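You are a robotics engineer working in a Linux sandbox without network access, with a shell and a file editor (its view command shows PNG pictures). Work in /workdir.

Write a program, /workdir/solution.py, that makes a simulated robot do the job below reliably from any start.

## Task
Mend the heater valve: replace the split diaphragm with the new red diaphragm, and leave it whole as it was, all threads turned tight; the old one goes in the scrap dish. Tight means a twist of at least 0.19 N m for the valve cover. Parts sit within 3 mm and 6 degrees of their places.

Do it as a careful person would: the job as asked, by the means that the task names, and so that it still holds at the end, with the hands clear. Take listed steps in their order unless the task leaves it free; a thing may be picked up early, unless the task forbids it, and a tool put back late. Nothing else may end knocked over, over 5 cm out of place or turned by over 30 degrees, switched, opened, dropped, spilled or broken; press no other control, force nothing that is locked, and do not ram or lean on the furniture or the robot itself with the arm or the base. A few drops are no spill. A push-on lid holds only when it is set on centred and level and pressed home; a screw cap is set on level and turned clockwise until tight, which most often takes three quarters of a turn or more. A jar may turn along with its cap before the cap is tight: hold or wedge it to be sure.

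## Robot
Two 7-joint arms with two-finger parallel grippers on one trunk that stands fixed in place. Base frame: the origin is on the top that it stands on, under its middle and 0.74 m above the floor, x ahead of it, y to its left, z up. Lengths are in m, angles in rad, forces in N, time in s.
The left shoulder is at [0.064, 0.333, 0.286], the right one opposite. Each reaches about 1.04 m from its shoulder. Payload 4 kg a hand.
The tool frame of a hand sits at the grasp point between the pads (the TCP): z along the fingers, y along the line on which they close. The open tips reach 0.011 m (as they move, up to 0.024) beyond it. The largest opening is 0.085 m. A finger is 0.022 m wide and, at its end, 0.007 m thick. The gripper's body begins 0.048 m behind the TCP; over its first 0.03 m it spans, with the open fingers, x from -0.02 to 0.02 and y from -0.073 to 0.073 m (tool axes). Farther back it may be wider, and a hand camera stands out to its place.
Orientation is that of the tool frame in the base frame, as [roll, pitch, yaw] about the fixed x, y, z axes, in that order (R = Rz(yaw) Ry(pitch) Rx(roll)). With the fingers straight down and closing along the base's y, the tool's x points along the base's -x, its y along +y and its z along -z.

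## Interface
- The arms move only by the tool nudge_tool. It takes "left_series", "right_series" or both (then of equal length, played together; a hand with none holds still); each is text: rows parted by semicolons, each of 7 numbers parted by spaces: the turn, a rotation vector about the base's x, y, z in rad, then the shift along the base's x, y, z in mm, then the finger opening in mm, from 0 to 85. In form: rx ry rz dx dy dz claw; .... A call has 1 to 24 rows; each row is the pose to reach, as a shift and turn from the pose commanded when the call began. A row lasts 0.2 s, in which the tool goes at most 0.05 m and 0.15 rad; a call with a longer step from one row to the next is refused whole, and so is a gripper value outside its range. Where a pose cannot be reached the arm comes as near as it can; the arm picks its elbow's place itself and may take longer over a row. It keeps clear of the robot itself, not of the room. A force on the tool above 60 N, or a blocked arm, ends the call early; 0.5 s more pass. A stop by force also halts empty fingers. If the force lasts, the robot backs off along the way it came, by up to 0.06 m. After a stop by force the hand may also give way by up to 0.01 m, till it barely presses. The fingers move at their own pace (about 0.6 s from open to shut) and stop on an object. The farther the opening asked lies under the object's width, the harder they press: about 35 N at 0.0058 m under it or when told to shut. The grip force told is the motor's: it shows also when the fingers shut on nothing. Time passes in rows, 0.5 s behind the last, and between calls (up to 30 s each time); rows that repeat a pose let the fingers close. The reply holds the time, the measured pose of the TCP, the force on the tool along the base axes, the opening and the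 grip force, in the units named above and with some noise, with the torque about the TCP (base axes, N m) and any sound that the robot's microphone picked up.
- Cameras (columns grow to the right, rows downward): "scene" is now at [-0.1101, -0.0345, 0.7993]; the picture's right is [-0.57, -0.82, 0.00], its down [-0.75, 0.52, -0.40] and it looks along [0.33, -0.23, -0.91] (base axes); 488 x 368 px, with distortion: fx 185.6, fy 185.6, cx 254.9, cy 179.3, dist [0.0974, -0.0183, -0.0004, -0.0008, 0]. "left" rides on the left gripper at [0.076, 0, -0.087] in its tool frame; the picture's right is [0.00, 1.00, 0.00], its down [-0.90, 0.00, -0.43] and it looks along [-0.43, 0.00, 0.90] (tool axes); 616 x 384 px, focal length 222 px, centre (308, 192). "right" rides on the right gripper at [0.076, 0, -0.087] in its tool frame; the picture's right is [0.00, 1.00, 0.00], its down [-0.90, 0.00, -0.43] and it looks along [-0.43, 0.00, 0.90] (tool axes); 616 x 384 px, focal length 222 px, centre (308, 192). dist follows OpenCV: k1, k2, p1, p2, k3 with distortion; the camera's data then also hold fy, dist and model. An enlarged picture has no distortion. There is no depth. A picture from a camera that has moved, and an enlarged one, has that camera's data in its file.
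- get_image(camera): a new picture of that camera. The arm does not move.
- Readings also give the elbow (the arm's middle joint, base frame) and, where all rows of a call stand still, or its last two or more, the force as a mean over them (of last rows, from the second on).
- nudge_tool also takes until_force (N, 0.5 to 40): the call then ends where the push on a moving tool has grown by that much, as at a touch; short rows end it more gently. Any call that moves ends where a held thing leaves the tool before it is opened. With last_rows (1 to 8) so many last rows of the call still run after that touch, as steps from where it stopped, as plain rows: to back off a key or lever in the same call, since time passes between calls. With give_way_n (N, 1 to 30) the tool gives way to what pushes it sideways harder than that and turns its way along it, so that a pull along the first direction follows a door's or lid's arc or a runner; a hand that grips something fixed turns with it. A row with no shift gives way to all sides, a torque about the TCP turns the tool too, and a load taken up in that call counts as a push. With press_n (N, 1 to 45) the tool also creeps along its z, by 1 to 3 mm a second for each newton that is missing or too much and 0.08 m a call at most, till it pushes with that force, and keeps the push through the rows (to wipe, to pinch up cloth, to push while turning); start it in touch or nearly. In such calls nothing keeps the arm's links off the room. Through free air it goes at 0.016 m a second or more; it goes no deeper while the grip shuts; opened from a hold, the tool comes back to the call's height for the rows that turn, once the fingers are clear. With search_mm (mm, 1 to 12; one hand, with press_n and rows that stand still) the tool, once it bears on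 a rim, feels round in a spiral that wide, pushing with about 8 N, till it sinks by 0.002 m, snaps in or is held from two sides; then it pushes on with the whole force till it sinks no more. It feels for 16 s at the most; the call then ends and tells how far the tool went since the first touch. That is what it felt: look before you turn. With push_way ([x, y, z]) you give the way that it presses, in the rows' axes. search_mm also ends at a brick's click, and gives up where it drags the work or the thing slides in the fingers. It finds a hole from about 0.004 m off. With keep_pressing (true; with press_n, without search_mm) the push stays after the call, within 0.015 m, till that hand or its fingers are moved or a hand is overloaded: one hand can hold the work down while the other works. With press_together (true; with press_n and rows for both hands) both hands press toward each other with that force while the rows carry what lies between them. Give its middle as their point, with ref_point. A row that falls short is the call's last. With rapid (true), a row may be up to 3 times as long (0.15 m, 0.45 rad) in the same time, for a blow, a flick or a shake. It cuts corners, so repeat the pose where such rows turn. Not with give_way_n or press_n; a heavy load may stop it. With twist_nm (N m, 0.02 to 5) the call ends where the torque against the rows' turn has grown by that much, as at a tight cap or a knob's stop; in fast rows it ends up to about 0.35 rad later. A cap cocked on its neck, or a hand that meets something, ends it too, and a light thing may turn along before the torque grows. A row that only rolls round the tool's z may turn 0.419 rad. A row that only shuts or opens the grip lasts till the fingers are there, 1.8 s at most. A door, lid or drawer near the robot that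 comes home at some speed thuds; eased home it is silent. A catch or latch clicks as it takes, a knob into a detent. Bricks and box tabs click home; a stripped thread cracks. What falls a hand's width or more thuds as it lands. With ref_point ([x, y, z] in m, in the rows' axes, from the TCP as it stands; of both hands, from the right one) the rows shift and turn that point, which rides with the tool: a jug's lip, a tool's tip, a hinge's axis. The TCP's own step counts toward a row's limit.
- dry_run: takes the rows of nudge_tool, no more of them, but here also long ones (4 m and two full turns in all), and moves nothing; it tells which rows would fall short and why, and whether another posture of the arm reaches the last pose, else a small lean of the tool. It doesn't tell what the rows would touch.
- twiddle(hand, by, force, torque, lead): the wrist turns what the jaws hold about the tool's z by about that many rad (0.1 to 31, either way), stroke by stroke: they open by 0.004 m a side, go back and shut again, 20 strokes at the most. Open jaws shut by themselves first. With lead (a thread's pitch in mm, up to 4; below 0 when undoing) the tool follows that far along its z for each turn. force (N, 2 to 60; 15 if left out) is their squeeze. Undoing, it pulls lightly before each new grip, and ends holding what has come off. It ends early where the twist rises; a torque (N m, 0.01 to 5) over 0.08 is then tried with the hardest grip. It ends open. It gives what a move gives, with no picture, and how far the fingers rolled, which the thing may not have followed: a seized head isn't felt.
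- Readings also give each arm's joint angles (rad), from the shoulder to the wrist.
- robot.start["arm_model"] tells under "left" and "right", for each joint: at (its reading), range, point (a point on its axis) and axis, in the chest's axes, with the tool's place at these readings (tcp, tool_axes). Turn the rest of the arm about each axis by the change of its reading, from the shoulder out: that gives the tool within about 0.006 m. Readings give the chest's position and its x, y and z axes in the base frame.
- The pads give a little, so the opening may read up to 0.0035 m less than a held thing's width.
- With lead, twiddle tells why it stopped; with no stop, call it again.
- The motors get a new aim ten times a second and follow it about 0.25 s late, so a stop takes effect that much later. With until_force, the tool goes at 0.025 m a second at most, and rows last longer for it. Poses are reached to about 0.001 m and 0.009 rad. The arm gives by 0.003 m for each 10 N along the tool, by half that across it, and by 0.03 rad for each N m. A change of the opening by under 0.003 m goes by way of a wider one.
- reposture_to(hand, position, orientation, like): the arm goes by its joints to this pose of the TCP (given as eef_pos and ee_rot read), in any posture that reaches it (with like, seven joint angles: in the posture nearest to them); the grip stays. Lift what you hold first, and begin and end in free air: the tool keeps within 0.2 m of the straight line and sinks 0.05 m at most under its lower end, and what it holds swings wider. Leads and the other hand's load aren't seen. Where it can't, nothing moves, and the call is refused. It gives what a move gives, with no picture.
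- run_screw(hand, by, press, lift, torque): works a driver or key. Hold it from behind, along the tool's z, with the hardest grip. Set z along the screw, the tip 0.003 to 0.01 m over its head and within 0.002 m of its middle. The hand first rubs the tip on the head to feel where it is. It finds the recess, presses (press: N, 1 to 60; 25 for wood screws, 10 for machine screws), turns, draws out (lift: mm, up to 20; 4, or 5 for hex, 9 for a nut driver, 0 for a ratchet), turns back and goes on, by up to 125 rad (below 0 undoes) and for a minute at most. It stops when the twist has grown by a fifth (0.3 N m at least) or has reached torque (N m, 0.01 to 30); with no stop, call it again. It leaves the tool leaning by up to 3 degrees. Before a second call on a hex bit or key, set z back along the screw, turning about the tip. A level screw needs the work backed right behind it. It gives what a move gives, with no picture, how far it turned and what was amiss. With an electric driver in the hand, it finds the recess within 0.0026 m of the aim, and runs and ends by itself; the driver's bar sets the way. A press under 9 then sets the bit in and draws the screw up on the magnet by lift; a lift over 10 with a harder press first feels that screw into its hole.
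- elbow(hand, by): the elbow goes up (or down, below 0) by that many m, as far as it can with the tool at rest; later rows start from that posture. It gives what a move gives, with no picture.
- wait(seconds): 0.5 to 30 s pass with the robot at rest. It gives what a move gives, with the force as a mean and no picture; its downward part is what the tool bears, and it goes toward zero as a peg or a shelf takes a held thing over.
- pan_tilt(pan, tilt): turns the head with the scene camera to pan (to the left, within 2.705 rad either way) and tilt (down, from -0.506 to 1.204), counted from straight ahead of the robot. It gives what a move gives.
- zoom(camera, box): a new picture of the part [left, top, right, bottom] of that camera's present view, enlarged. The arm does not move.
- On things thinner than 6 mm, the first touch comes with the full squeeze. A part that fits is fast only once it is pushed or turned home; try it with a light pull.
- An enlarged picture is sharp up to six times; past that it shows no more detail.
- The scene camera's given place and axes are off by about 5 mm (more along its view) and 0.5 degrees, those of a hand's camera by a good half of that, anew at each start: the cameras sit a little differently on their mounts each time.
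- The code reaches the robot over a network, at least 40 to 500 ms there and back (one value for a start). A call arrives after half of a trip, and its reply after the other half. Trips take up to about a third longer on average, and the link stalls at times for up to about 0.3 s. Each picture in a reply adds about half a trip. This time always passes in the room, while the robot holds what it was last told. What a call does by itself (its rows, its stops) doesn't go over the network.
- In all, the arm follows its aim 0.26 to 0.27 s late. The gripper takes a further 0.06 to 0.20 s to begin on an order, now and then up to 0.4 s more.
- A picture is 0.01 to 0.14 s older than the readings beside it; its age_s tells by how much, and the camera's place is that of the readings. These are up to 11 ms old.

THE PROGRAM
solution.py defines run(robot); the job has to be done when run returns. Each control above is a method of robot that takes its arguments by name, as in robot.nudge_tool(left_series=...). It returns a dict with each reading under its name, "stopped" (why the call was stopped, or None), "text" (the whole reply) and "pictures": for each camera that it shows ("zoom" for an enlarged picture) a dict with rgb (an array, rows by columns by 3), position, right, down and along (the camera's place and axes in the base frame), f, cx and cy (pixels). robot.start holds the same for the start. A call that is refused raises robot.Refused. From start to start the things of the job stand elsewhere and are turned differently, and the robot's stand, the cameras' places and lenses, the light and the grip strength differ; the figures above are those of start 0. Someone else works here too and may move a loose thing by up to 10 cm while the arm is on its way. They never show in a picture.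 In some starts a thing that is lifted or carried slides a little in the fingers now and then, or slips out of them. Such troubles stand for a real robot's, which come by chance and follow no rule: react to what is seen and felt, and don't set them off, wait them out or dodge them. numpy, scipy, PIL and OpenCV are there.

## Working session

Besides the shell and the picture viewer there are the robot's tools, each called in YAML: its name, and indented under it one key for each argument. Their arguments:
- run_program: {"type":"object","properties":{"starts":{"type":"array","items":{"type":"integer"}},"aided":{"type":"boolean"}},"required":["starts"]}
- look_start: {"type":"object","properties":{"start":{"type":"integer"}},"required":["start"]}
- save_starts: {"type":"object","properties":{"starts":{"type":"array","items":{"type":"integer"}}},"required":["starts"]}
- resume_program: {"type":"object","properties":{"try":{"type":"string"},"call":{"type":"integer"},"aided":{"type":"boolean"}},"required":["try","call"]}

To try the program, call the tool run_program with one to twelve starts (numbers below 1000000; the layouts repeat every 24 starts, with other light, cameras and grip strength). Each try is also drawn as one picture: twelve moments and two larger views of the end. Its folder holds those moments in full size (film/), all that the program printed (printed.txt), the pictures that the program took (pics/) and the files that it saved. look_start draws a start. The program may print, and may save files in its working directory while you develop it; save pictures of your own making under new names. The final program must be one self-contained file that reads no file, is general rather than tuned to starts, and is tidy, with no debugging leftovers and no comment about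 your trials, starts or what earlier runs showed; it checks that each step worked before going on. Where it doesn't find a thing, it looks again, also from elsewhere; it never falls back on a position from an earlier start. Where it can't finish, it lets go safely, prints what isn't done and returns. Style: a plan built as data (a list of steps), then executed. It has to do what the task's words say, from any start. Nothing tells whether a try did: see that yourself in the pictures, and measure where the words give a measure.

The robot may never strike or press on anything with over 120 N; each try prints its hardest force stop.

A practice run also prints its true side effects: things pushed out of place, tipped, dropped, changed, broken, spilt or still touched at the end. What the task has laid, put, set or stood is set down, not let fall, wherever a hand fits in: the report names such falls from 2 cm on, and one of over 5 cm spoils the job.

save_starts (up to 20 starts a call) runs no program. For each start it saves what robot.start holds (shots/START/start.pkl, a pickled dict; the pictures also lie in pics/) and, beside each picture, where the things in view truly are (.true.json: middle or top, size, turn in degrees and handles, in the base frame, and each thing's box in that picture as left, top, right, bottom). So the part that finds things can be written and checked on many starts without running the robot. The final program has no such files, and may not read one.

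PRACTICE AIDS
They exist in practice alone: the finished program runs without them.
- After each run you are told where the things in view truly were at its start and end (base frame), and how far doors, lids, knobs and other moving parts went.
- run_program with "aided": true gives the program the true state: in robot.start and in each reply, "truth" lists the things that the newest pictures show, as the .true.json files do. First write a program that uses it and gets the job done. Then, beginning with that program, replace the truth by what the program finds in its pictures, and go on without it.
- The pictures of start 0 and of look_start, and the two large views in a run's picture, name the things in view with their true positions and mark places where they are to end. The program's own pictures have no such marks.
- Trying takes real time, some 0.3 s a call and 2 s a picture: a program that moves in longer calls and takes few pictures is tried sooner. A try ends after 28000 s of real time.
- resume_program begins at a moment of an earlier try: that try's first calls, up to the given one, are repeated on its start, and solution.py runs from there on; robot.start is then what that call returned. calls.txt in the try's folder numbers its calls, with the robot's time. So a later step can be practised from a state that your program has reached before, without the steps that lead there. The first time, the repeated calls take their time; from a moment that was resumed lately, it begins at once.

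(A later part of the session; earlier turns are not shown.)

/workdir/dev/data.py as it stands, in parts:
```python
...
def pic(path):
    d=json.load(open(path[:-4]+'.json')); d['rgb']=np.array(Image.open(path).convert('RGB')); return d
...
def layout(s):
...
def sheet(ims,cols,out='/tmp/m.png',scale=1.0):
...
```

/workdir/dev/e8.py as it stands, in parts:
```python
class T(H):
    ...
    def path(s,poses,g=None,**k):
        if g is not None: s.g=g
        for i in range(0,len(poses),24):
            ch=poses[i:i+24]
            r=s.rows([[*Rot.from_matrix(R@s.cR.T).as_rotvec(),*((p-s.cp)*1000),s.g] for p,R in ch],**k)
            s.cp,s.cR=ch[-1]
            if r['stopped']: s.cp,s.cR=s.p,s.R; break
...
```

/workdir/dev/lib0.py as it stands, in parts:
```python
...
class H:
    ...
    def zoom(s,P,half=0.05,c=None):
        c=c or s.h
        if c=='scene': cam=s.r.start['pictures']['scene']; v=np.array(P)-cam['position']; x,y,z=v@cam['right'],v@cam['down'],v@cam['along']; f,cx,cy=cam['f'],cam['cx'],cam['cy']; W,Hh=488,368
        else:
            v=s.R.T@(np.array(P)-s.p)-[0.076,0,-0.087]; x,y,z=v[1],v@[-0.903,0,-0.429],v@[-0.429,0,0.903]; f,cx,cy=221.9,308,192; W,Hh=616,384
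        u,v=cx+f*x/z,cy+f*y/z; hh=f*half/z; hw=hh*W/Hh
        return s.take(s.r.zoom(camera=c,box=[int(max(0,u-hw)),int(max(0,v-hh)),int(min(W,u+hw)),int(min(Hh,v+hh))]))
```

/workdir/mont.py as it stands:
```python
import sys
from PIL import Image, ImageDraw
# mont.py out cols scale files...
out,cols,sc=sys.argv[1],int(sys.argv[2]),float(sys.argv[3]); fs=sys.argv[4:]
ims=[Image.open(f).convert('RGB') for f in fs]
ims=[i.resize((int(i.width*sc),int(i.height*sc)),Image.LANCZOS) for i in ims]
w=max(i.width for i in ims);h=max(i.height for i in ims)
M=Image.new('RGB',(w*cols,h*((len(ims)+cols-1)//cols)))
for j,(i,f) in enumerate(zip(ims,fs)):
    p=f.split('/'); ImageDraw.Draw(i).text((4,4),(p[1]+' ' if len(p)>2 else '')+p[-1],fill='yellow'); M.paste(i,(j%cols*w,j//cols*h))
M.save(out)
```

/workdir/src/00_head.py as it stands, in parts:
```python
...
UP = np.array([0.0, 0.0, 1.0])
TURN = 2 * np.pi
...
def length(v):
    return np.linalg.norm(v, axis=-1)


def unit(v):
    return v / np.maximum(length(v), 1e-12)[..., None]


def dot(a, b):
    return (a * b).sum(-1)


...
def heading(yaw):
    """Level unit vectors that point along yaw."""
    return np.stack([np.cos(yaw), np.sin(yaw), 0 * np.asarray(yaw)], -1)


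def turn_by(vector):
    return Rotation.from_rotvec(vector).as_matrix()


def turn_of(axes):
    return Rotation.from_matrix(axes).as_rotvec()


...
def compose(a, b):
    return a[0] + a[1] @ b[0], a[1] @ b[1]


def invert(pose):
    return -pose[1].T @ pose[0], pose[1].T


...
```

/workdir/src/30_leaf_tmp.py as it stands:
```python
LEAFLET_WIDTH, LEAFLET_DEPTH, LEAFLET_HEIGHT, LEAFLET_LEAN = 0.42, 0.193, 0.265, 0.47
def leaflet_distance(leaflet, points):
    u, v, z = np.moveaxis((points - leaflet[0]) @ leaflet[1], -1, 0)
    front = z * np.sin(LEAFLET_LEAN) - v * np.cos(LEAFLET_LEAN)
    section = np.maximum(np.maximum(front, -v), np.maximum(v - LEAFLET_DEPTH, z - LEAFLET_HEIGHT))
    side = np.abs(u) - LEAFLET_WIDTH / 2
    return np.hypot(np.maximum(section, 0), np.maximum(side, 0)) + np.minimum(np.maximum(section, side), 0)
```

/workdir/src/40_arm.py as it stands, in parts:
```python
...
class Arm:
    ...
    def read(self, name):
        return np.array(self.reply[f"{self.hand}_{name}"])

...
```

```bash
cd /workdir; cat > src/10_parts.py <<'E'

# ---------------------------------------------------------------- the things

# A round part, measured from the middle of its foot.
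#   edges: circles at which its colour ends, as (radius, height on the side that faces the camera,
#          height on the far side, +1 if the colour lies inside and -1 if outside)
#   posts: upright cylinders (radius, bottom, top) that make it up; the last one is gripped
#   seat:  height of its foot in the valve;  bite: height down to which the pads may reach
Part = namedtuple("Part", "name shade edges posts seat bite")
UNSEEN = np.nan

COVER = Part("valve cover", "brass", ((0.0375, 0.0, 0.014, 1), (0.0036, 0.0541, 0.0541, -1)),
             ((0.0375, 0.0, 0.014), (0.026, 0.014, 0.031), (0.0155, 0.031, 0.054)), 0.045, 0.036)
PIN = Part("push pin", "white", ((0.018, 0.0, 0.003, 1),),
           ((0.018, 0.0, 0.003), (0.0095, 0.003, 0.019), (0.003, 0.019, 0.056)), 0.053, 0.023)
NEW = Part("red diaphragm", "red", ((0.0285, 0.0, 0.004, 1),),
           ((0.0285, 0.0, 0.004), (0.007, 0.004, 0.018)), 0.050, 0.007)
OLD = NEW._replace(name="split diaphragm", shade="black")
BODY = Part("valve body", "brass",
            ((0.034, UNSEEN, 0.056, 1), (0.0295, 0.056, UNSEEN, -1), (0.021, 0.050, 0.050, -1)),
            ((0.075, 0.0, 0.035), (0.036, 0.035, 0.056)), 0.0, None)
# The whole valve, known by its cover and by the tip of the pin.
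VALVE = Part("valve", "brass", ((0.0375, 0.045, 0.059, 1), (0.003, UNSEEN, 0.108, -1)),
             ((0.075, 0.0, 0.035), (0.0375, 0.035, 0.076), (0.0155, 0.076, 0.099)), 0.0, None)

THREAD_PITCH = 0.002
DISH_SIDE, DISH_FLOOR, DISH_HEIGHT = 0.11, 0.004, 0.02

# The leaflet stands on a foot and leans back.  Its drawings (across, up the slope, radius)
# have the colours of the real parts.
LEAFLET_WIDTH, LEAFLET_DEPTH, LEAFLET_SLOPE, LEAFLET_LEAN = 0.42, 0.193, 0.305, np.pi / 6
LEAFLET_DRAWINGS = np.array([[0.134, 0.064, 0.03], [0.0, 0.082, 0.022], [-0.135, 0.082, 0.012],
                             [0.0, 0.229, 0.008], [-0.128, 0.195, 0.008]])
LEAFLET_BLANKS = np.array([[u, s] for u in (-0.195, -0.066, 0.06, 0.195) for s in (0.012, 0.14, 0.19, 0.235)])
FACE = turn_by([-LEAFLET_LEAN, 0, 0])


def leaflet_distance(leaflet, points):
    """Distance of points from the leaflet, whose pose is the middle of its front edge."""
    u, v, z = np.moveaxis((points - leaflet[0]) @ leaflet[1], -1, 0)
    front = z * np.sin(LEAFLET_LEAN) - v * np.cos(LEAFLET_LEAN)
    top = LEAFLET_SLOPE * np.cos(LEAFLET_LEAN)
    section = np.maximum(np.maximum(front, -v), np.maximum(v - LEAFLET_DEPTH, z - top))
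    side = np.abs(u) - LEAFLET_WIDTH / 2
    return np.hypot(np.maximum(section, 0), np.maximum(side, 0)) + np.minimum(np.maximum(section, side), 0)


def boxes_of(posts):
    return np.array([[[-radius, -radius, bottom], [radius, radius, top]] for radius, bottom, top in posts])


def tip_reach(opening):
    """How far the fingertips stand out beyond the TCP."""
    return 0.0235 - 0.0125 * (opening / 0.085) ** 2


def finger_boxes(opening):
    """Boxes in the tool frame that enclose what the camera sees of its own gripper."""
    half, reach = opening / 2, tip_reach(opening)
    one = np.array([[[-0.0125, half - 0.0015, -0.05], [0.0125, half + 0.009, reach + 0.001]],
                    [[-0.015, half, -0.05], [0.015, half + 0.017, reach - 0.008]],
                    [[-0.021, half, -0.08], [0.021, 0.04 + 0.9 * half, reach - 0.036]]])
    return np.vstack([one, np.sort(one * [1, -1, 1], axis=1), [[[-0.04, -0.075, -0.08], [0.025, 0.075, -0.046]]]])


def hidden(eye, points, screens):
    """Which points are screened from the eye; a screen is a pose with boxes in it."""
    found = np.zeros(points.shape[:-1], bool)
    for (origin, axes), boxes in screens:
        start = (eye - origin) @ axes
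        way = (points - eye) @ axes + 1e-12
        for low, high in boxes:
            a, b = (low - start) / way, (high - start) / way
            enter, leave = np.minimum(a, b).max(-1), np.maximum(a, b).min(-1)
            found |= (enter < leave) & (enter < 0.995) & (leave > 0)
    return found
E
cat > src/20_vision.py <<'E'

# ---------------------------------------------------------------- seeing

CELL = 0.003
GRID = np.stack(np.meshgrid(np.arange(-0.25, 0.9, CELL), np.arange(-0.85, 0.85, CELL), [0.0],
                            indexing="ij"), -1)[:, :, 0]
ROUND = heading(np.linspace(0, TURN, 96, endpoint=False))
EDGE_NOISE = 0.0004


def above(value, limit, softness):
    return np.clip(0.5 + (value - limit) / (2 * softness), 0, 1)


def shades_of(rgb):
    """How far each pixel belongs to each kind of surface, from 0 to 1."""
    smooth = cv2.GaussianBlur(rgb, (0, 0), 0.8) + 4
    red, blue = np.log(smooth[..., 0] / smooth[..., 1]), np.log(smooth[..., 2] / smooth[..., 1])
    light = smooth.max(-1)
    lit = above(light, 22, 6)
    green = lit * above(-red - blue, 0.2, 0.06) * above(-red, 0.07, 0.04)
    warm = lit * above(red - blue, 0.65, 0.15) * above(red, 0.03, 0.06)
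    teal = above(blue - red, 0.42, 0.1)
    grey = (1 - green) * (1 - warm)
    return {"green": green, "table": green * (1 - teal), "mat": green * teal, "warm": warm, "grey": grey,
            "red": warm * above(red, 0.62, 0.15), "brass": warm * above(-red, -0.62, 0.15),
            "white": grey * above(light, 70, 12), "black": grey * above(-light, -62, 10)}


def sample(image, pixels):
    flat = pixels.reshape(-1, 2) - 0.5
    return ndimage.map_coordinates(image, flat.T[::-1], order=1, mode="nearest").reshape(pixels.shape[:-1])


def shifted(pose, motion):
    """The pose, shifted by the first three numbers and turned by the last three, in its own axes."""
    return compose(pose, (motion[:3], turn_by(motion[3:])))


class View:
    """A picture with its camera.  Its mount tells how the camera truly sits, as a small motion."""

    def __init__(self, picture, mount, screens):
        self.rgb = np.asarray(picture["rgb"], np.float32)
        self.shades = shades_of(self.rgb)
        self.told = (np.array(picture["position"]),
                     np.array([picture["right"], picture["down"], picture["along"]]).T)
        self.focal, self.centre = picture["f"], np.array([picture["cx"], picture["cy"]])
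        self.mount, self.screens = mount, screens

    @property
    def camera(self):
        return shifted(self.told, self.mount)

    def project(self, points, mount=None):
        """Pixels of points, and the size of a pixel there."""
        place, axes = self.camera if mount is None else shifted(self.told, mount)
        local = (points - place) @ axes
        size = np.maximum(local[..., 2], 1e-6) / self.focal
        return self.centre + local[..., :2] / size[..., None], size

    def sees(self, points, screens=()):
        pixels = self.project(points)[0]
        inside = ((pixels > 3) & (pixels < np.array(self.rgb.shape[1::-1]) - 3)).all(-1)
        inside[inside] = ~hidden(self.camera[0], points[inside], [*self.screens, *screens])
        return inside

    def shade_at(self, shade, points, screens=()):
        """The shade at the points, zero where they are not seen, and where they are seen."""
        seen = self.sees(points, screens)
        values = np.zeros(seen.shape, np.float32)
        values[seen] = sample(self.shades[shade], self.project(points[seen])[0])
        return values, seen.astype(np.float32)

    def outline(self, part, pose, reach):
        """Looks for the part's edges within reach of where this pose puts them."""
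        eye = (self.camera[0] - pose[0]) @ pose[1]
        local, outward = [], []
        for radius, near, far, sign in part.edges:
            height = np.where(ROUND @ eye > radius, near, far)
            chosen = np.isfinite(height) & (np.arange(len(ROUND)) % (1 if radius > 0.01 else 3) == 0)
            local.append((radius * ROUND + height[:, None] * UP)[chosen])
            outward.append(sign * ROUND[chosen])
        main = np.arange(sum(map(len, local))) < len(local[0])
        local, outward = np.vstack(local), np.vstack(outward)
        grip = [(pose, boxes_of(part.posts[-1:]))] if part is not BODY else []
        seen = self.sees(pose[0] + local @ pose[1].T, grip)
        local, outward, main = local[seen], outward[seen], main[seen]
        if not main.any():
            return Outline(local, outward[:, :2], outward[:, :2], main, 0)

        pixels, size = self.project(pose[0] + local @ pose[1].T)
        along, out = (self.project(pose[0] + (local + 1e-5 * way) @ pose[1].T)[0] - pixels
                      for way in (np.cross(UP, outward), outward))
        normals = unit(along[:, ::-1] * [1, -1])
        normals *= np.sign(dot(normals, out))[:, None]
        span, band = int(reach / size.mean()) + 2, int(np.clip(0.0008 / size.mean(), 2, 5))
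        steps = np.arange(-span - 2 * band, span + 2 * band + 1.0)
        lines = pixels[:, None] + steps[:, None] * normals[:, None]
        mean = ndimage.uniform_filter1d(sample(self.shades[part.shade], lines), 2 * band - 1)
        middle = np.arange(2 * band, len(steps) - 2 * band)
        fall = mean[:, middle - band] - mean[:, middle + band]
        best = middle[np.argmax(fall - 0.2 * np.abs(steps[middle]) / span, 1)]
        rows = np.arange(len(best))
        found = fall[rows, best - middle[0]] > 0.5

        # The edge lies where the colour is half way from the inner one to the outer one.
        close = lines[rows[:, None], best[:, None] + np.arange(-2 * band, 2 * band + 1)]
        colours = np.stack([sample(self.rgb[..., k], close) for k in range(3)], -1)
        inner, outer = colours[:, :band].mean(1), colours[:, -band:].mean(1)
        contrast = (inner - outer)[:, None]
        share = dot(colours[:, band:-band] - outer[:, None], contrast) / (dot(contrast, contrast) + 1)
        offsets = steps[best] - band - 0.5 + np.clip(share, 0, 1).sum(1)
        places = pixels + offsets[:, None] * normals
        return Outline(local[found], places[found], normals[found], main[found], int(main.sum()))

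    def misfit(self, outline, pose, mount=None):
        """How far, in m, the edges found lie from where this pose puts them."""
        pixels, size = self.project(pose[0] + outline.local @ pose[1].T, mount)
        return dot(pixels - outline.pixels, outline.normals) * size


# Edge points found: on the part, in the picture, their normals, which are on the main edge,
# and how many points of the main edge were in sight.
Outline = namedtuple("Outline", "local pixels normals main sought")


def solve(errors, first):
    """Finds the numbers, each expected near zero within one, that leave the least errors."""
    def residuals(numbers):
        scaled = errors(numbers) / EDGE_NOISE
        return np.concatenate([np.sign(scaled) * np.sqrt(np.log1p(scaled ** 2)), numbers])
    return least_squares(residuals, first, max_nfev=25).x


def agreement(part, view, pose):
    """The share of the part's main edge that the picture shows where this pose puts it."""
    outline = view.outline(part, pose, 0.001)
    return ((np.abs(view.misfit(outline, pose)) < 0.0007) & outline.main).sum() / max(outline.sought, 20)


def fit(part, views, frame, slack, within=None, reaches=(0.007, 0.004, 0.002, 0.001)):
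    """Fits the part to its edges by moving a frame, in which it lies, by about slack (six numbers).
    Gives its pose and how well the pictures agree with that."""
    def pose_at(numbers):
        moved = shifted(frame, numbers * slack)
        return moved if within is None else compose(moved, within)

    numbers = np.zeros(6)
    for reach in reaches:
        outlines = [view.outline(part, pose_at(numbers), reach) for view in views]
        numbers = solve(lambda x: np.concatenate([view.misfit(outline, pose_at(x))
                                                  for view, outline in zip(views, outlines)]), numbers)
    pose = pose_at(numbers)
    return pose, min(agreement(part, view, pose) for view in views)


def calibrate(views, valve):
    """Finds how the camera sits on the hand, from views of the whole valve standing still."""
    slack = np.array([0.003] * 3 + [0.006] * 3 + [0.02] * 2)
    poses = [fit(VALVE, [view], valve, FREE)[0] for view in views]
    outlines = [view.outline(VALVE, pose, 0.001) for view, pose in zip(views, poses)]

    def pose_at(numbers):
        return valve[0] + np.append(numbers[6:] * slack[6:], 0), valve[1]

    def errors(numbers):
        return np.concatenate([view.misfit(outline, pose_at(numbers), numbers[:6] * slack[:6])
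                               for view, outline in zip(views, outlines)])

    rough = least_squares(lambda x: np.append(errors(x) / EDGE_NOISE, x), np.zeros(8), loss="soft_l1").x
    numbers = solve(errors, rough)
    return numbers[:6] * slack[:6], pose_at(numbers), float(np.median(np.abs(errors(numbers))))


SLIDING = np.array([0.02, 0.02, 0.0, 0.0, 0.0, 0.0])
FREE = np.array([0.02, 0.02, 0.01, 0.0, 0.0, 0.0])
TUMBLING = np.array([0.02, 0.02, 0.01, 0.2, 0.2, 0.0])
SLIPPING = np.array([0.004, 0.0005, 0.004, 0.0, 0.06, 0.0])


def matches(view, shade, height, patterns, screens):
    """For each place on the table, how well the shade at this height fits the best of the
    patterns; a pattern is a list of (mask, weight)."""
    values, seen = view.shade_at(shade, GRID + height * UP, screens)
    best = np.zeros_like(values)
    for pattern in patterns:
        score = np.zeros_like(values)
        for mask, weight in pattern:
            kernel = (mask / mask.sum()).astype(np.float32)
            share = cv2.filter2D(seen, -1, kernel)
            mean = cv2.filter2D(values, -1, kernel) / np.maximum(share, 0.01)
            score += np.where(share > 0.6, weight * mean, -1)
        best = np.maximum(best, score)
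    return best


PATCH = np.stack(np.meshgrid(*[np.arange(-32, 33) * CELL] * 2, indexing="ij"), -1)


def part_patterns(part):
    distance, radius = length(PATCH), part.edges[0][0]
    around = (distance > radius + 0.005) & (distance < radius + 0.015)
    if part is BODY:
        return [[(np.abs(distance - 0.031) < 0.003, 1.0), (distance < 0.017, -0.6), (around, -0.5)]]
    return [[(distance < radius - 0.002, 1.0), (around, -1.0)]]


def dish_patterns():
    sides = [np.abs(PATCH @ turn_by(yaw * UP)[:2, :2]).max(-1) - DISH_SIDE / 2
             for yaw in np.arange(0, TURN / 4, TURN / 36)]
    return [[(side < -0.003, 1.0), ((side > 0.004) & (side < 0.016), -1.0)] for side in sides]


def peaks(score, least):
    """The places where the score peaks above this value, as (score, place), best first."""
    tops = (score == ndimage.maximum_filter(score, 15)) & (score > least)
    return sorted(zip(score[tops], GRID[tops]), key=lambda peak: -peak[0])[:4]


def leaflet_screens(leaflet):
    if leaflet is None:
        return []
    half = LEAFLET_WIDTH / 2 + 0.012
    return [((leaflet[0], leaflet[1] @ FACE), np.array([[[-half, 0, -0.01], [half, 0.01, LEAFLET_SLOPE + 0.012]]])),
            (leaflet, np.array([[[-half, -0.008, -0.01], [half, LEAFLET_DEPTH + 0.01, 0.005]]]))]


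def find_leaflet(views):
    """Finds the leaflet by its drawings, its paper and the table before it; None if none is seen."""
    def on_face(places):
        return np.insert(places, 1, 0, axis=-1) @ FACE.T

    drawn = on_face((LEAFLET_DRAWINGS[:, None, :2] + LEAFLET_DRAWINGS[:, None, 2:] * ROUND[::16, :2]).reshape(-1, 2))
    edge = np.linspace(-0.2, 0.2, 11)[:, None] * [1, 0, 0]
    samples = [("warm", drawn), ("grey", on_face(LEAFLET_BLANKS)), ("green", edge - [0, 0.012, 0]),
               ("grey", edge + on_face(np.array([0, 0.012])))]

    def scores(places):
        axes = turn_by(places[:, 2:] * UP)
        total = 1
        for shade, local in samples:
            points = places[:, None] * [1, 1, 0] + np.einsum("nij,kj->nki", axes, local)
            hits = sights = 0
            for view in views:
                before = dot(view.camera[0] - points[:, 0], axes @ FACE[:, 1]) < 0
                values, seen = view.shade_at(shade, points)
                hits, sights = hits + before * values.sum(1), sights + before * seen.sum(1)
            total = total * hits / (sights + 0.15 * len(local))
        return total

    guesses = [np.zeros((1, 3))]
    yaws = np.linspace(0, TURN, 60, endpoint=False)
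    for view in views:
        _, _, stats, centres = cv2.connectedComponentsWithStats((view.shades["warm"] > 0.5).astype(np.uint8))
        place, axes = view.camera
        for index in 1 + np.argsort(-stats[1:, cv2.CC_STAT_AREA])[:6]:
            ray = axes @ np.append((centres[index] - view.centre) / view.focal, 1)
            for drawing in on_face(LEAFLET_DRAWINGS[:, :2]):
                point = place + ray * (drawing[2] - place[2]) / min(ray[2], -0.05)
                guesses.append((point - turn_by(yaws[:, None] * UP) @ drawing) * [1, 1, 0] + yaws[:, None] * UP)
    guesses = np.vstack(guesses)
    moves = np.stack(np.meshgrid(*[[-1, 0, 1]] * 3), -1).reshape(-1, 3) * [1, 1, 5]
    for step in (0.012, 0.008, 0.004, 0.002):
        guesses = (guesses[np.argsort(-scores(guesses))[:40], None] + step * moves).reshape(-1, 3)
    final = scores(guesses)
    best = guesses[np.argmax(final)]
    return (best * [1, 1, 0], turn_by(best[2] * UP)) if final.max() > 0.35 else None
E
cat > dev/vis.py <<'E'
import sys; sys.path.insert(0,'/workdir/dev')
from data import *
exec(''.join(open(f'/workdir/src/{n}.py').read() for n in('00_head','10_parts','20_vision')))
CAM=(np.array([0.076,0,-0.087]),np.array([[0,1,0],[-0.9024,0,-0.4308],[-0.4308,0,0.9024]]).T)
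def mk(p,opening=0.085,mount=None):
    if isinstance(p,str): p=pic(p)
    cam=(np.array(p['position']),np.array([p['right'],p['down'],p['along']]).T)
    tool=compose(cam,invert(CAM)); v=View(p,np.zeros(6) if mount is None else mount,[(tool,finger_boxes(opening))]); v.tool=tool
    return v
def draw(v,part,pose,im=None,reach=0.001):
    im=v.rgb.astype(np.uint8).copy() if im is None else im
    o=v.outline(part,pose,reach)
    for r,n,f,s in part.edges:
        for z in(n,f):
            if np.isfinite(z):
                for p in v.project(pose[0]+(r*ROUND+z*UP)[::2]@pose[1].T)[0]: cv2.circle(im,tuple(np.clip(p,-1e4,1e4).astype(int)),0,(0,0,255),-1)
    e=v.misfit(o,pose)
    for p,x in zip(o.pixels,e): cv2.circle(im,tuple(p.astype(int)),1,(0,255,0) if abs(x)<0.0004 else (255,0,255),-1)
    return im
def masked(v,im=None):
    im=v.rgb.astype(np.uint8).copy() if im is None else im
    H,W=im.shape[:2]; u,w=np.meshgrid(np.arange(W)+.5,np.arange(H)+.5); p,R=v.camera
    rays=np.stack([(u-v.centre[0])/v.focal,(w-v.centre[1])/v.focal,0*u+1],-1)@R.T
    m=hidden(p,p+rays,v.screens); c,_=cv2.findContours(m.astype(np.uint8),cv2.RETR_LIST,cv2.CHAIN_APPROX_NONE); cv2.drawContours(im,c,-1,(255,255,0),1); return im
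I3=np.eye(3)
E
cat > dev/t_cal.py <<'E'
from vis import *
import time
ims=[]
for s in (24,25,27,28,30,31,32,33,35):
    V=np.array(layout(s)['heater valve']['centre'])*[1,1,0]
    vs=[mk(f) for f in sorted(glob.glob(f'/workdir/runs/013_start{s}/pics/*zoom.png'))]
    t=time.time(); m,pose,e=calibrate(vs,(V+[0.002,-0.002,0],I3)); t=time.time()-t
    for v in vs: v.mount=m
    print(s,(m*1000).round(1),((pose[0]-V)*1000).round(2),round(e*1000,3),[round(agreement(VALVE,v,pose),2) for v in vs],round(t,2),[((fit(VALVE,[v],pose,FREE)[0][0]-pose[0])*1000).round(2) for v in vs])
    if s<28: ims+=[draw(v,VALVE,pose) for v in vs]
sheet(ims,3)
E
cd dev; python t_cal.py
```

```text
24 [ 1.3  2.  -3.2 11.3 -2.7 -1.6] [0.4  1.37 0.  ] 0.093 [np.float64(0.79), np.float64(0.79), np.float64(0.86)] 0.38 [array([-0.05, -0.13, -0.12]), array([0.14, 0.08, 0.07]), array([-0.03,  0.03,  0.01])]
25 [ 3.1  3.2  7.7 12.7  3.8  0.7] [0.2  1.16 0.  ] 0.117 [np.float64(0.8), np.float64(0.81), np.float64(0.82)] 0.39 [array([-0.03, -0.08, -0.03]), array([0.31, 0.09, 0.57]), array([-0.05,  0.1 , -0.19])]
27 [-0.3  2.   4.8 16.7  1.4  0.8] [ 1.58 -0.78  0.  ] 0.09 [np.float64(0.9), np.float64(0.8), np.float64(0.85)] 0.2 [array([ 0.02, -0.11, -0.12]), array([0.08, 0.1 , 0.16]), array([-0.05,  0.03, -0.04])]
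28 [-1.1  2.4  3.8 17.6 -5.  -3.4] [-0.46 -0.88  0.  ] 0.118 [np.float64(0.9), np.float64(0.86), np.float64(0.77)] 0.24 [array([-0.14, -0.07, -0.07]), array([ 0.3 , -0.12,  0.38]), array([ 0.  ,  0.24, -0.34])]
30 [-0.5  3.6  4.9 12.7 -2.1 -3.3] [ 0.61 -0.1   0.  ] 0.115 [np.float64(0.9), np.float64(0.8), np.float64(0.86)] 0.33 [array([-0.14, -0.13, -0.14]), array([ 0.21, -0.04,  0.14]), array([-0.03,  0.17, -0.12])]
31 [-1.3  2.4  3.4  9.5  0.8 -0.8] [ 0.55 -0.46  0.  ] 0.114 [np.float64(0.76), np.float64(0.91), np.float64(0.89)] 0.35 [array([-0.01, -0.16,  0.  ]), array([0.17, 0.1 , 0.12]), array([-0.1, -0. ,  0. ])]
32 [ 1.2 -0.1  0.4 11.4  0.7 -1.5] [-0.77  0.75  0.  ] 0.116 [np.float64(0.84), np.float64(0.8), np.float64(0.9)] 0.38 [array([ 0.09,  0.06, -0.06]), array([-0.14,  0.02,  0.01]), array([ 0.03, -0.11,  0.07])]
33 [-0.4  4.4 -5.4 12.4 -0.3 -0.7] [-0.23 -1.21  0.  ] 0.133 [np.float64(0.73), np.float64(0.89), np.float64(0.59)] 0.37 [array([-0.09, -0.23, -0.29]), array([0.3 , 0.07, 0.39]), array([-0.15,  0.21, -0.34])]
35 [ 3.5  0.9 -3.   7.5 -1.4 -1.1] [ 0.59 -0.61  0.  ] 0.17 [np.float64(0.89), np.float64(0.8), np.float64(0.91)] 0.38 [array([-0.1 , -0.04,  0.32]), array([ 0.19, -0.07, -0.04]), array([-0.07,  0.05,  0.18])]
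```

View /tmp/m.png

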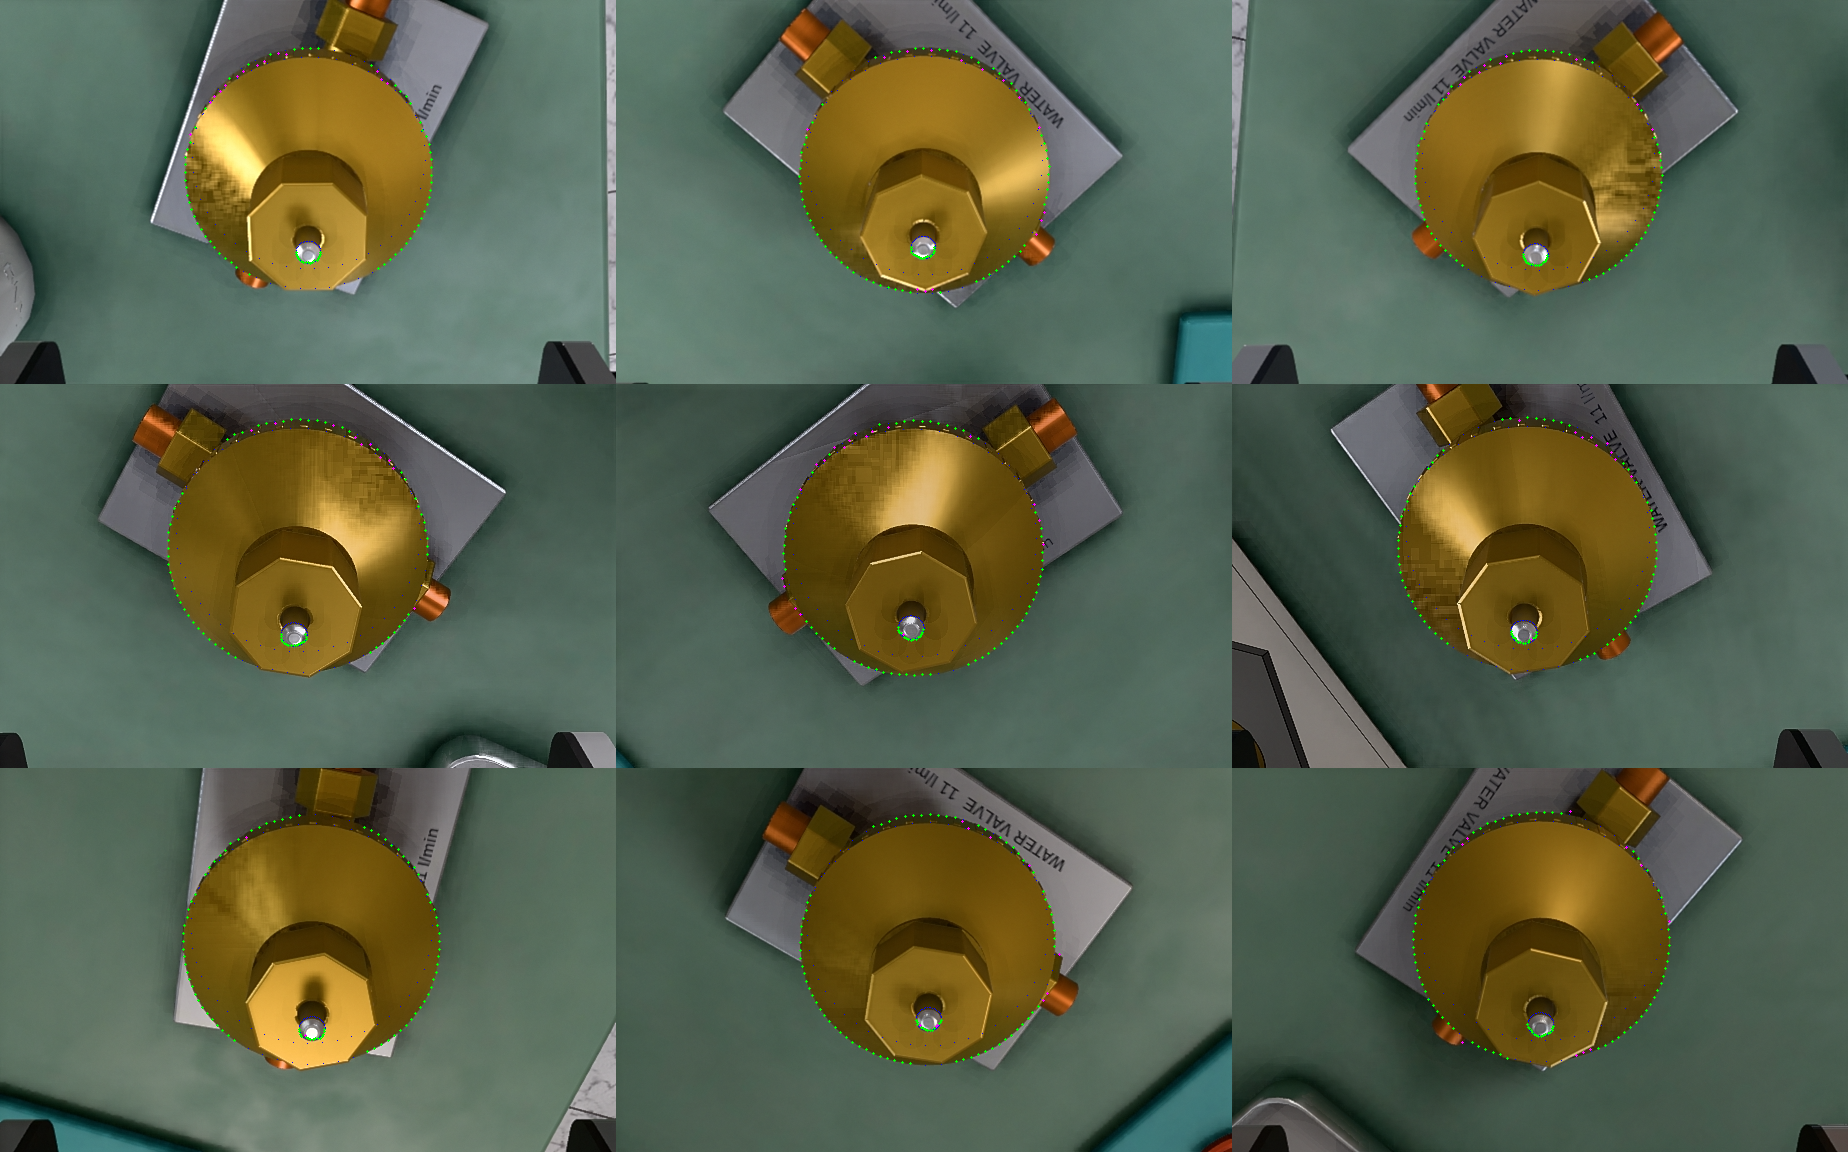

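```bash
cd /workdir/dev; cat > t_geo.py <<'E'
from vis import *
D=[]
for s in (24,25,27,28,30,31,32,33,35):
    V=np.array(layout(s)['heater valve']['centre'])*[1,1,0]
    vs=[mk(f) for f in sorted(glob.glob(f'/workdir/runs/013_start{s}/pics/*zoom.png'))]
    m,pose,e=calibrate(vs,(V,I3))
    for v in vs: v.mount=m
    D.append((V,vs,[v.outline(VALVE,pose,0.001) for v in vs],m,pose))
g0=np.array([0.0375,0.045,0.059,0.0375,0.003,0.108])
def res(x):
    g=g0+x[:6]*1e-3; out=[x[:6]/5]
    for i,(V,vs,os_,_,_) in enumerate(D):
        p=x[6+8*i:14+8*i]; out+=[p[:3]/2.5,p[3:6]/4,p[6:]/0.3]
        for v,o in zip(vs,os_):
            d=unit(o.local*[1,1,0]); z=o.local[:,2]
            L=np.where((z>0.1)[:,None],d*g[4]+g[5]*UP,np.where((z<0.05)[:,None],d*g[0]+g[1]*UP,d*g[3]+g[2]*UP))
            e=v.misfit(o._replace(local=L),(V+np.append(p[6:],0)*1e-3,I3),p[:6]*1e-3)/0.0002
            out.append(np.sign(e)*np.sqrt(np.log1p(e*e)))
    return np.concatenate(out)
x0=np.concatenate([np.zeros(6)]+[np.r_[m*1e3,(p[0]-V)[:2]*1e3] for V,_,_,m,p in D])
r=least_squares(res,x0); print((g0*1e3+r.x[:6]).round(2)); print(r.x[6:].reshape(-1,8).round(1))
print(np.sqrt(np.diag(np.linalg.inv(r.jac.T@r.jac)))[:6])
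E
python t_geo.py; cd ..; python mont.py /tmp/m.png 2 1.4 $(ls runs/005_start12/pics/*zoom.png | head -4)
```

```text
[ 37.51  46.31  59.96  37.68   2.96 107.89]
[[ 1.5 -0.  -4.8  0.3 -3.1 -1.7  0.4  1.4]
 [ 3.2  1.5  6.1  2.5  3.1  0.3  0.2  1.1]
 [-0.3  0.1  3.2  6.2  1.5  1.   1.5 -0.8]
 [-1.6  0.   2.2  2.3 -2.5 -5.8 -0.5 -0.7]
 [-0.6  1.8  3.3  2.5 -1.8 -2.4  0.6 -0.1]
 [-1.5  0.7  1.9 -0.2  1.6 -0.4  0.5 -0.5]
 [ 1.3 -1.7 -1.   2.   0.3 -2.  -0.8  0.7]
 [-0.5  2.7 -6.9  2.5 -0.1  0.  -0.3 -1.2]
 [ 3.5 -0.7 -4.3 -2.5 -1.5 -1.   0.5 -0.6]]
[0.0726 0.4773 0.4229 0.0693 0.0259 0.4264]
```

View /tmp/m.png

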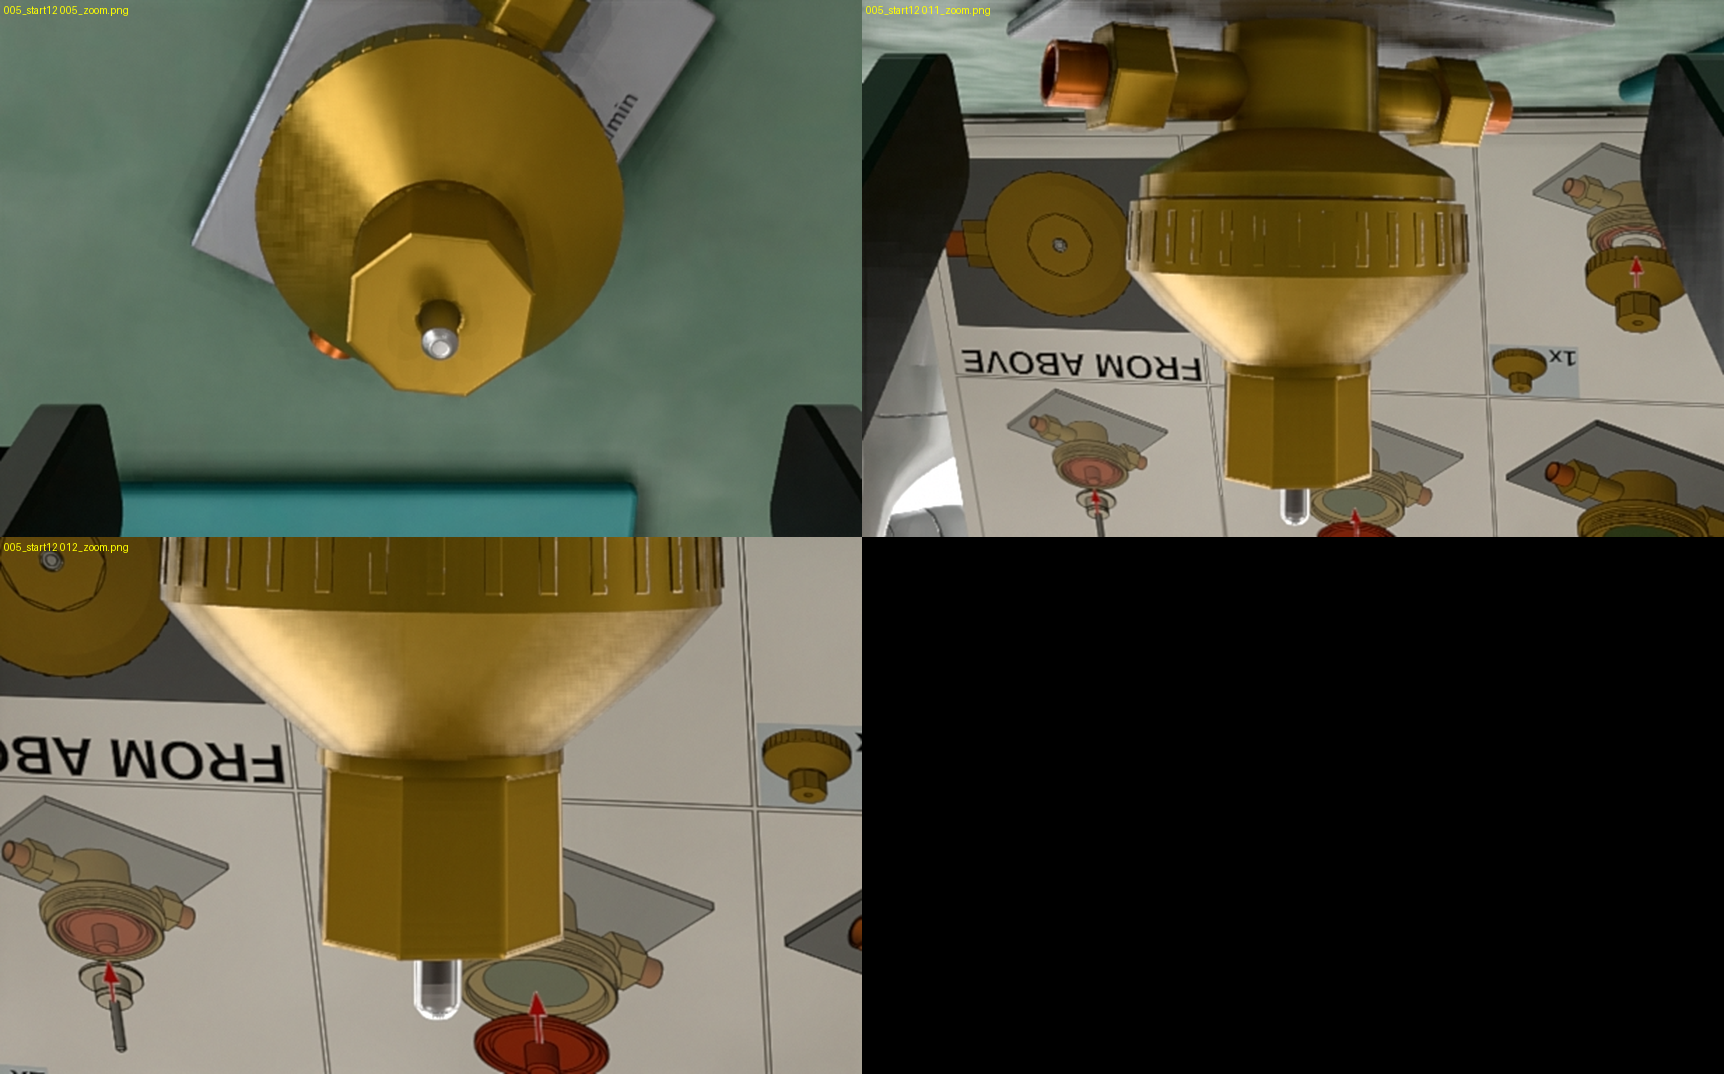

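```bash
cd /workdir/dev; python - <<'E'
from data import *
for s in (24,25,27,28,30,31,32,33,35):
    T=json.loads(open(f'/workdir/runs/013_start{s}/printed.txt').read().strip().split('\n')[-1][6:])
    print(s,layout(s)['heater valve']['centre'],[T[k]['centre'] for k in('heater valve','valve cover','push pin')])
E
```

```text
24 [0.231, -0.298, 0.028] [[0.231, -0.298, 0.028], [0.231, -0.298, 0.072], [0.231, -0.298, 0.081]]
25 [0.354, -0.272, 0.028] [[0.354, -0.272, 0.028], [0.354, -0.272, 0.072], [0.354, -0.272, 0.081]]
27 [0.459, -0.014, 0.028] [[0.459, -0.014, 0.028], [0.459, -0.014, 0.072], [0.459, -0.014, 0.081]]
28 [0.183, 0.26, 0.028] [[0.183, 0.26, 0.028], [0.183, 0.26, 0.072], [0.183, 0.26, 0.081]]
30 [0.268, 0.286, 0.028] [[0.268, 0.286, 0.028], [0.268, 0.286, 0.072], [0.268, 0.286, 0.081]]
31 [0.338, -0.289, 0.028] [[0.338, -0.289, 0.028], [0.338, -0.289, 0.072], [0.338, -0.289, 0.081]]
32 [0.279, 0.282, 0.028] [[0.279, 0.282, 0.028], [0.279, 0.282, 0.072], [0.279, 0.282, 0.081]]
33 [0.326, -0.252, 0.028] [[0.326, -0.252, 0.028], [0.326, -0.252, 0.072], [0.326, -0.252, 0.081]]
35 [0.229, 0.304, 0.028] [[0.229, 0.304, 0.028], [0.229, 0.304, 0.072], [0.229, 0.304, 0.081]]
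```

```bash
cd /workdir; rm src/30_leaf_tmp.py; python - <<'E'
import re
p='src/10_parts.py'; s=open(p).read()
a=s.index('COVER = Part'); b=s.index('THREAD_PITCH')
s=s[:a]+'''COVER = Part("valve cover", "brass", ((0.0376, 0.001, 0.0146, 1), (0.0036, 0.0541, 0.0541, -1)),
             ((0.0375, 0.0, 0.014), (0.026, 0.014, 0.031), (0.0155, 0.031, 0.054)), 0.045, 0.036)
PIN = Part("push pin", "white", ((0.018, 0.0, 0.003, 1),),
           ((0.018, 0.0, 0.003), (0.0095, 0.003, 0.019), (0.003, 0.019, 0.056)), 0.053, 0.023)
NEW = Part("red diaphragm", "red", ((0.0285, 0.0, 0.004, 1),),
           ((0.0285, 0.0, 0.004), (0.007, 0.004, 0.018)), 0.050, 0.0075)
OLD = NEW._replace(name="split diaphragm", shade="black")
# The open valve is known by its rim and its green seat, the shut one by its cover and the pin's tip.
OPEN = Part("valve", "brass", ((0.034, UNSEEN, 0.056, 1), (0.0295, 0.056, UNSEEN, -1), (0.021, 0.050, 0.050, -1)),
            ((0.035, 0.0, 0.056), (0.007, 0.056, 0.068)), 0.0, None)
SHUT = Part("valve", "brass", ((0.0376, 0.046, 0.0596, 1), (0.003, UNSEEN, 0.1076, -1)),
            ((0.0375, 0.0, 0.076), (0.0155, 0.076, 0.099)), 0.0, None)

PLATE_RADIUS, PLATE_HEIGHT, RIM_HEIGHT = 0.075, 0.035, 0.056
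THREAD_LENGTH = 0.005
'''+s[b:]
s=s.replace("for (origin, axes), boxes in screens:","for (origin, axes), boxes in screens.values():")
s=s.replace('"""Which points are screened from the eye; a screen is a pose with boxes in it."""','"""Which points are screened from the eye; each named screen is a pose with boxes in it."""')
open(p,'w').write(s)

p='src/20_vision.py'; s=open(p).read()
s=s.replace('''    def sees(self, points, screens=()):''','''    def sees(self, points, screens=None):''')
s=s.replace("[*self.screens, *screens])","{**self.screens, **(screens or {})})")
s=s.replace("def shade_at(self, shade, points, screens=()):","def shade_at(self, shade, points):").replace("seen = self.sees(points, screens)\n        values","seen = self.sees(points)\n        values")
s=s.replace('''        grip = [(pose, boxes_of(part.posts[-1:]))] if part is not BODY else []
        seen = self.sees(pose[0] + local @ pose[1].T, grip)''','''        seen = self.sees(pose[0] + local @ pose[1].T, {part.name: (pose, boxes_of(part.posts[-1:]))})''')
s=s.replace("VALVE","SHUT").replace("part is BODY","part is OPEN")
a=s.index('def matches'); b=s.index('PATCH =')
s=s[:a]+'''def matches(views, shade, height, pattern):
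    """For each place on the table, how well the shade at this height fits the pattern there,
    in the mean of the views that show it.  A pattern is a list of (mask, weight)."""
    total = count = 0
    for view in views:
        values, seen = view.shade_at(shade, GRID + height * UP)
        score, shown = 0, True
        for mask, weight in pattern:
            kernel = (mask / mask.sum()).astype(np.float32)
            share = cv2.filter2D(seen, -1, kernel)
            score = score + weight * cv2.filter2D(values, -1, kernel) / np.maximum(share, 0.01)
            shown = shown & (share > 0.6)
        total, count = total + shown * score, count + shown
    return total / np.maximum(count, 1)


'''+s[b:]
a=s.index('def part_patterns'); b=s.index('def find_leaflet')
s=s[:a]+'''def peaks(score, least):
    """The places where the score peaks above this value, as (score, place)."""
    tops = (score == ndimage.maximum_filter(score, 15)) & (score > least)
    return list(zip(score[tops], GRID[tops]))


def spot_part(views, part, feet):
    """Likely places of the part's foot, at any of these heights, as (score, place)."""
    distance, (radius, _, top, _) = length(PATCH), part.edges[0]
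    around = (distance > radius + 0.005) & (distance < radius + 0.015)
    pattern = [(distance < radius - 0.002, 1.0), (around, -1.0)]
    if part is OPEN:
        pattern = [(np.abs(distance - 0.031) < 0.003, 1.2), (distance < 0.017, -0.8), (around, -0.5)]
    return [(score, place + foot * UP) for foot in feet
            for score, place in peaks(matches(views, part.shade, foot + top - 0.002, pattern), 0.4)]


def spot_dish(views):
    """Likely places of the dish: a grey square with the table all round."""
    best = 0
    for yaw in np.arange(0, TURN / 4, TURN / 32):
        side = np.abs(PATCH @ turn_by(yaw * UP)[:2, :2]).max(-1) - DISH_SIDE / 2
        pattern = [(side < -0.003, 1.0), ((side > 0.005) & (side < 0.017), -1.0)]
        best = np.maximum(best, matches(views, "grey", 0.75 * DISH_HEIGHT, pattern))
    return peaks(best, 0.55)


def leaflet_screens(leaflet):
    if leaflet is None:
        return {}
    half = LEAFLET_WIDTH / 2 + 0.012
    return {"leaflet": ((leaflet[0], leaflet[1] @ FACE), np.array([[[-half, 0, -0.01], [half, 0.01, LEAFLET_SLOPE + 0.012]]])),
            "its foot": (leaflet, np.array([[[-half, -0.008, -0.01], [half, LEAFLET_DEPTH + 0.01, 0.005]]]))}


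'''+s[b:]
open(p,'w').write(s)
p='dev/vis.py'; s=open(p).read()
s=s.replace("[(tool,finger_boxes(opening))]","{'fingers':(tool,finger_boxes(opening))}")
open(p,'w').write(s)
E
cat > dev/t_find.py <<'E'
from vis import *
import time
ims=[]
for s in (24,25,26,27,28,29,30,31,32,33,34,35):
    T=layout(s)
    vs=[mk(f) for f in sorted(glob.glob(f'/workdir/runs/013_start{s}/pics/*t.png'))][:6]
    t=time.time(); L=find_leaflet(vs); t=time.time()-t
    out=f'{s} n{len(vs)} {t:.1f}s '
    if L is not None:
        l=T['heater valve leaflet']; R=turn_by(UP*np.radians(l['yaw'])); o=np.array(l['centre'])*[1,1,0]-R[:,1]*0.0965
        out+=f"leaf {((L[0]-o)@R*1000).round(0)[:2]} {np.degrees(turn_of(L[1]@R.T)[2]):.1f}"
    for v in vs: v.screens.update(leaflet_screens(L))
    t=time.time()
    for nm,c in(('heater valve',spot_part(vs,SHUT,[0])),('red diaphragm',spot_part(vs,NEW,[0.006])),('scrap dish',spot_dish(vs))):
        c=sorted(c,key=lambda x:-x[0])[:2]; tr=np.array(T[nm]['centre']) if nm in T else np.zeros(3)
        out+=' | '+' '.join(f'{a:.2f}{((p-tr)[:2]*1000).round(0)}' for a,p in c)
    print(out,f'{time.time()-t:.1f}s')
    if s<26: ims+=[masked(v) for v in vs[:3]]
ims+=[masked(mk('/workdir/runs/010_start12/pics/'+n+'.png',w)) for n,w in(('129_zoom',0.014),('148_zoom',0.006),('121_zoom',0.035))]
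sheet(ims,3)
E
cd dev; python t_find.py
```

```text
24 n6 4.9s  | 0.87[5. 0.] 0.48[-295.   90.] | 0.98[-1.  2.] | 1.00[ -3. -13.] 0.74[-105.  422.] 14.7s
25 n6 7.5s leaf [-1.  1.] -0.2 | 0.81[-1.  4.] 0.56[170.   1.] | 0.79[2. 0.] | 0.93[1. 0.] 0.63[-356.  786.] 15.1s
26 n3 2.0s leaf [-5.  3.] 0.4 | 0.77[0. 1.] 0.70[201. 220.] |  | 0.71[2. 2.] 8.0s
27 n6 6.9s leaf [ 5. -3.] -0.0 | 0.82[-1.  1.] | 0.96[2. 2.] | 0.97[2. 1.] 0.69[-418.  163.] 18.4s
28 n6 5.7s leaf [4. 2.] -0.4 | 0.89[-1.  0.] | 0.94[-2.  1.] | 1.00[-7. -3.] 0.89[833.  21.] 16.4s
29 n3 2.1s leaf [-0. -3.] -1.0 | 0.84[1. 2.] 0.70[ -29. -154.] | 0.97[ 0. -2.] | 0.83[7. 8.] 0.59[-77. 161.] 8.8s
30 n6 7.6s leaf [-0. -2.] -0.0 | 0.85[ 1. -2.] | 0.98[-1. -2.] | 0.99[ 0. -1.] 0.69[-147. -412.] 16.1s
31 n6 9.4s leaf [ 3. -5.] 0.1 | 0.87[0. 0.] 0.57[111.  51.] | 0.90[0. 2.] | 0.99[ 2. -4.] 0.65[-346.  797.] 20.0s
32 n6 8.0s leaf [-1. -2.] 0.2 | 0.88[-1.  2.] | 0.96[2. 2.] | 1.00[-6.  2.] 0.79[357. 278.] 16.5s
33 n6 6.9s leaf [3. 0.] 0.6 | 0.76[ 0. -1.] 0.63[198. -34.] | 0.93[ 2. -1.] | 1.00[-1.  1.] 0.62[-346.  769.] 15.0s
34 n3 1.7s leaf [-2. -4.] 0.1 | 0.76[ -83. -276.] 0.75[4. 3.] | 0.96[1. 4.] | 0.61[ 3. 25.] 0.58[-78. 187.] 7.2s
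35 n6 6.2s leaf [ 2. -1.] 0.6 | 0.84[ 1. -2.] 0.43[ 139. -161.] | 0.96[1. 1.] | 1.00[ 4. 10.] 0.88[325. 364.] 14.9s
```

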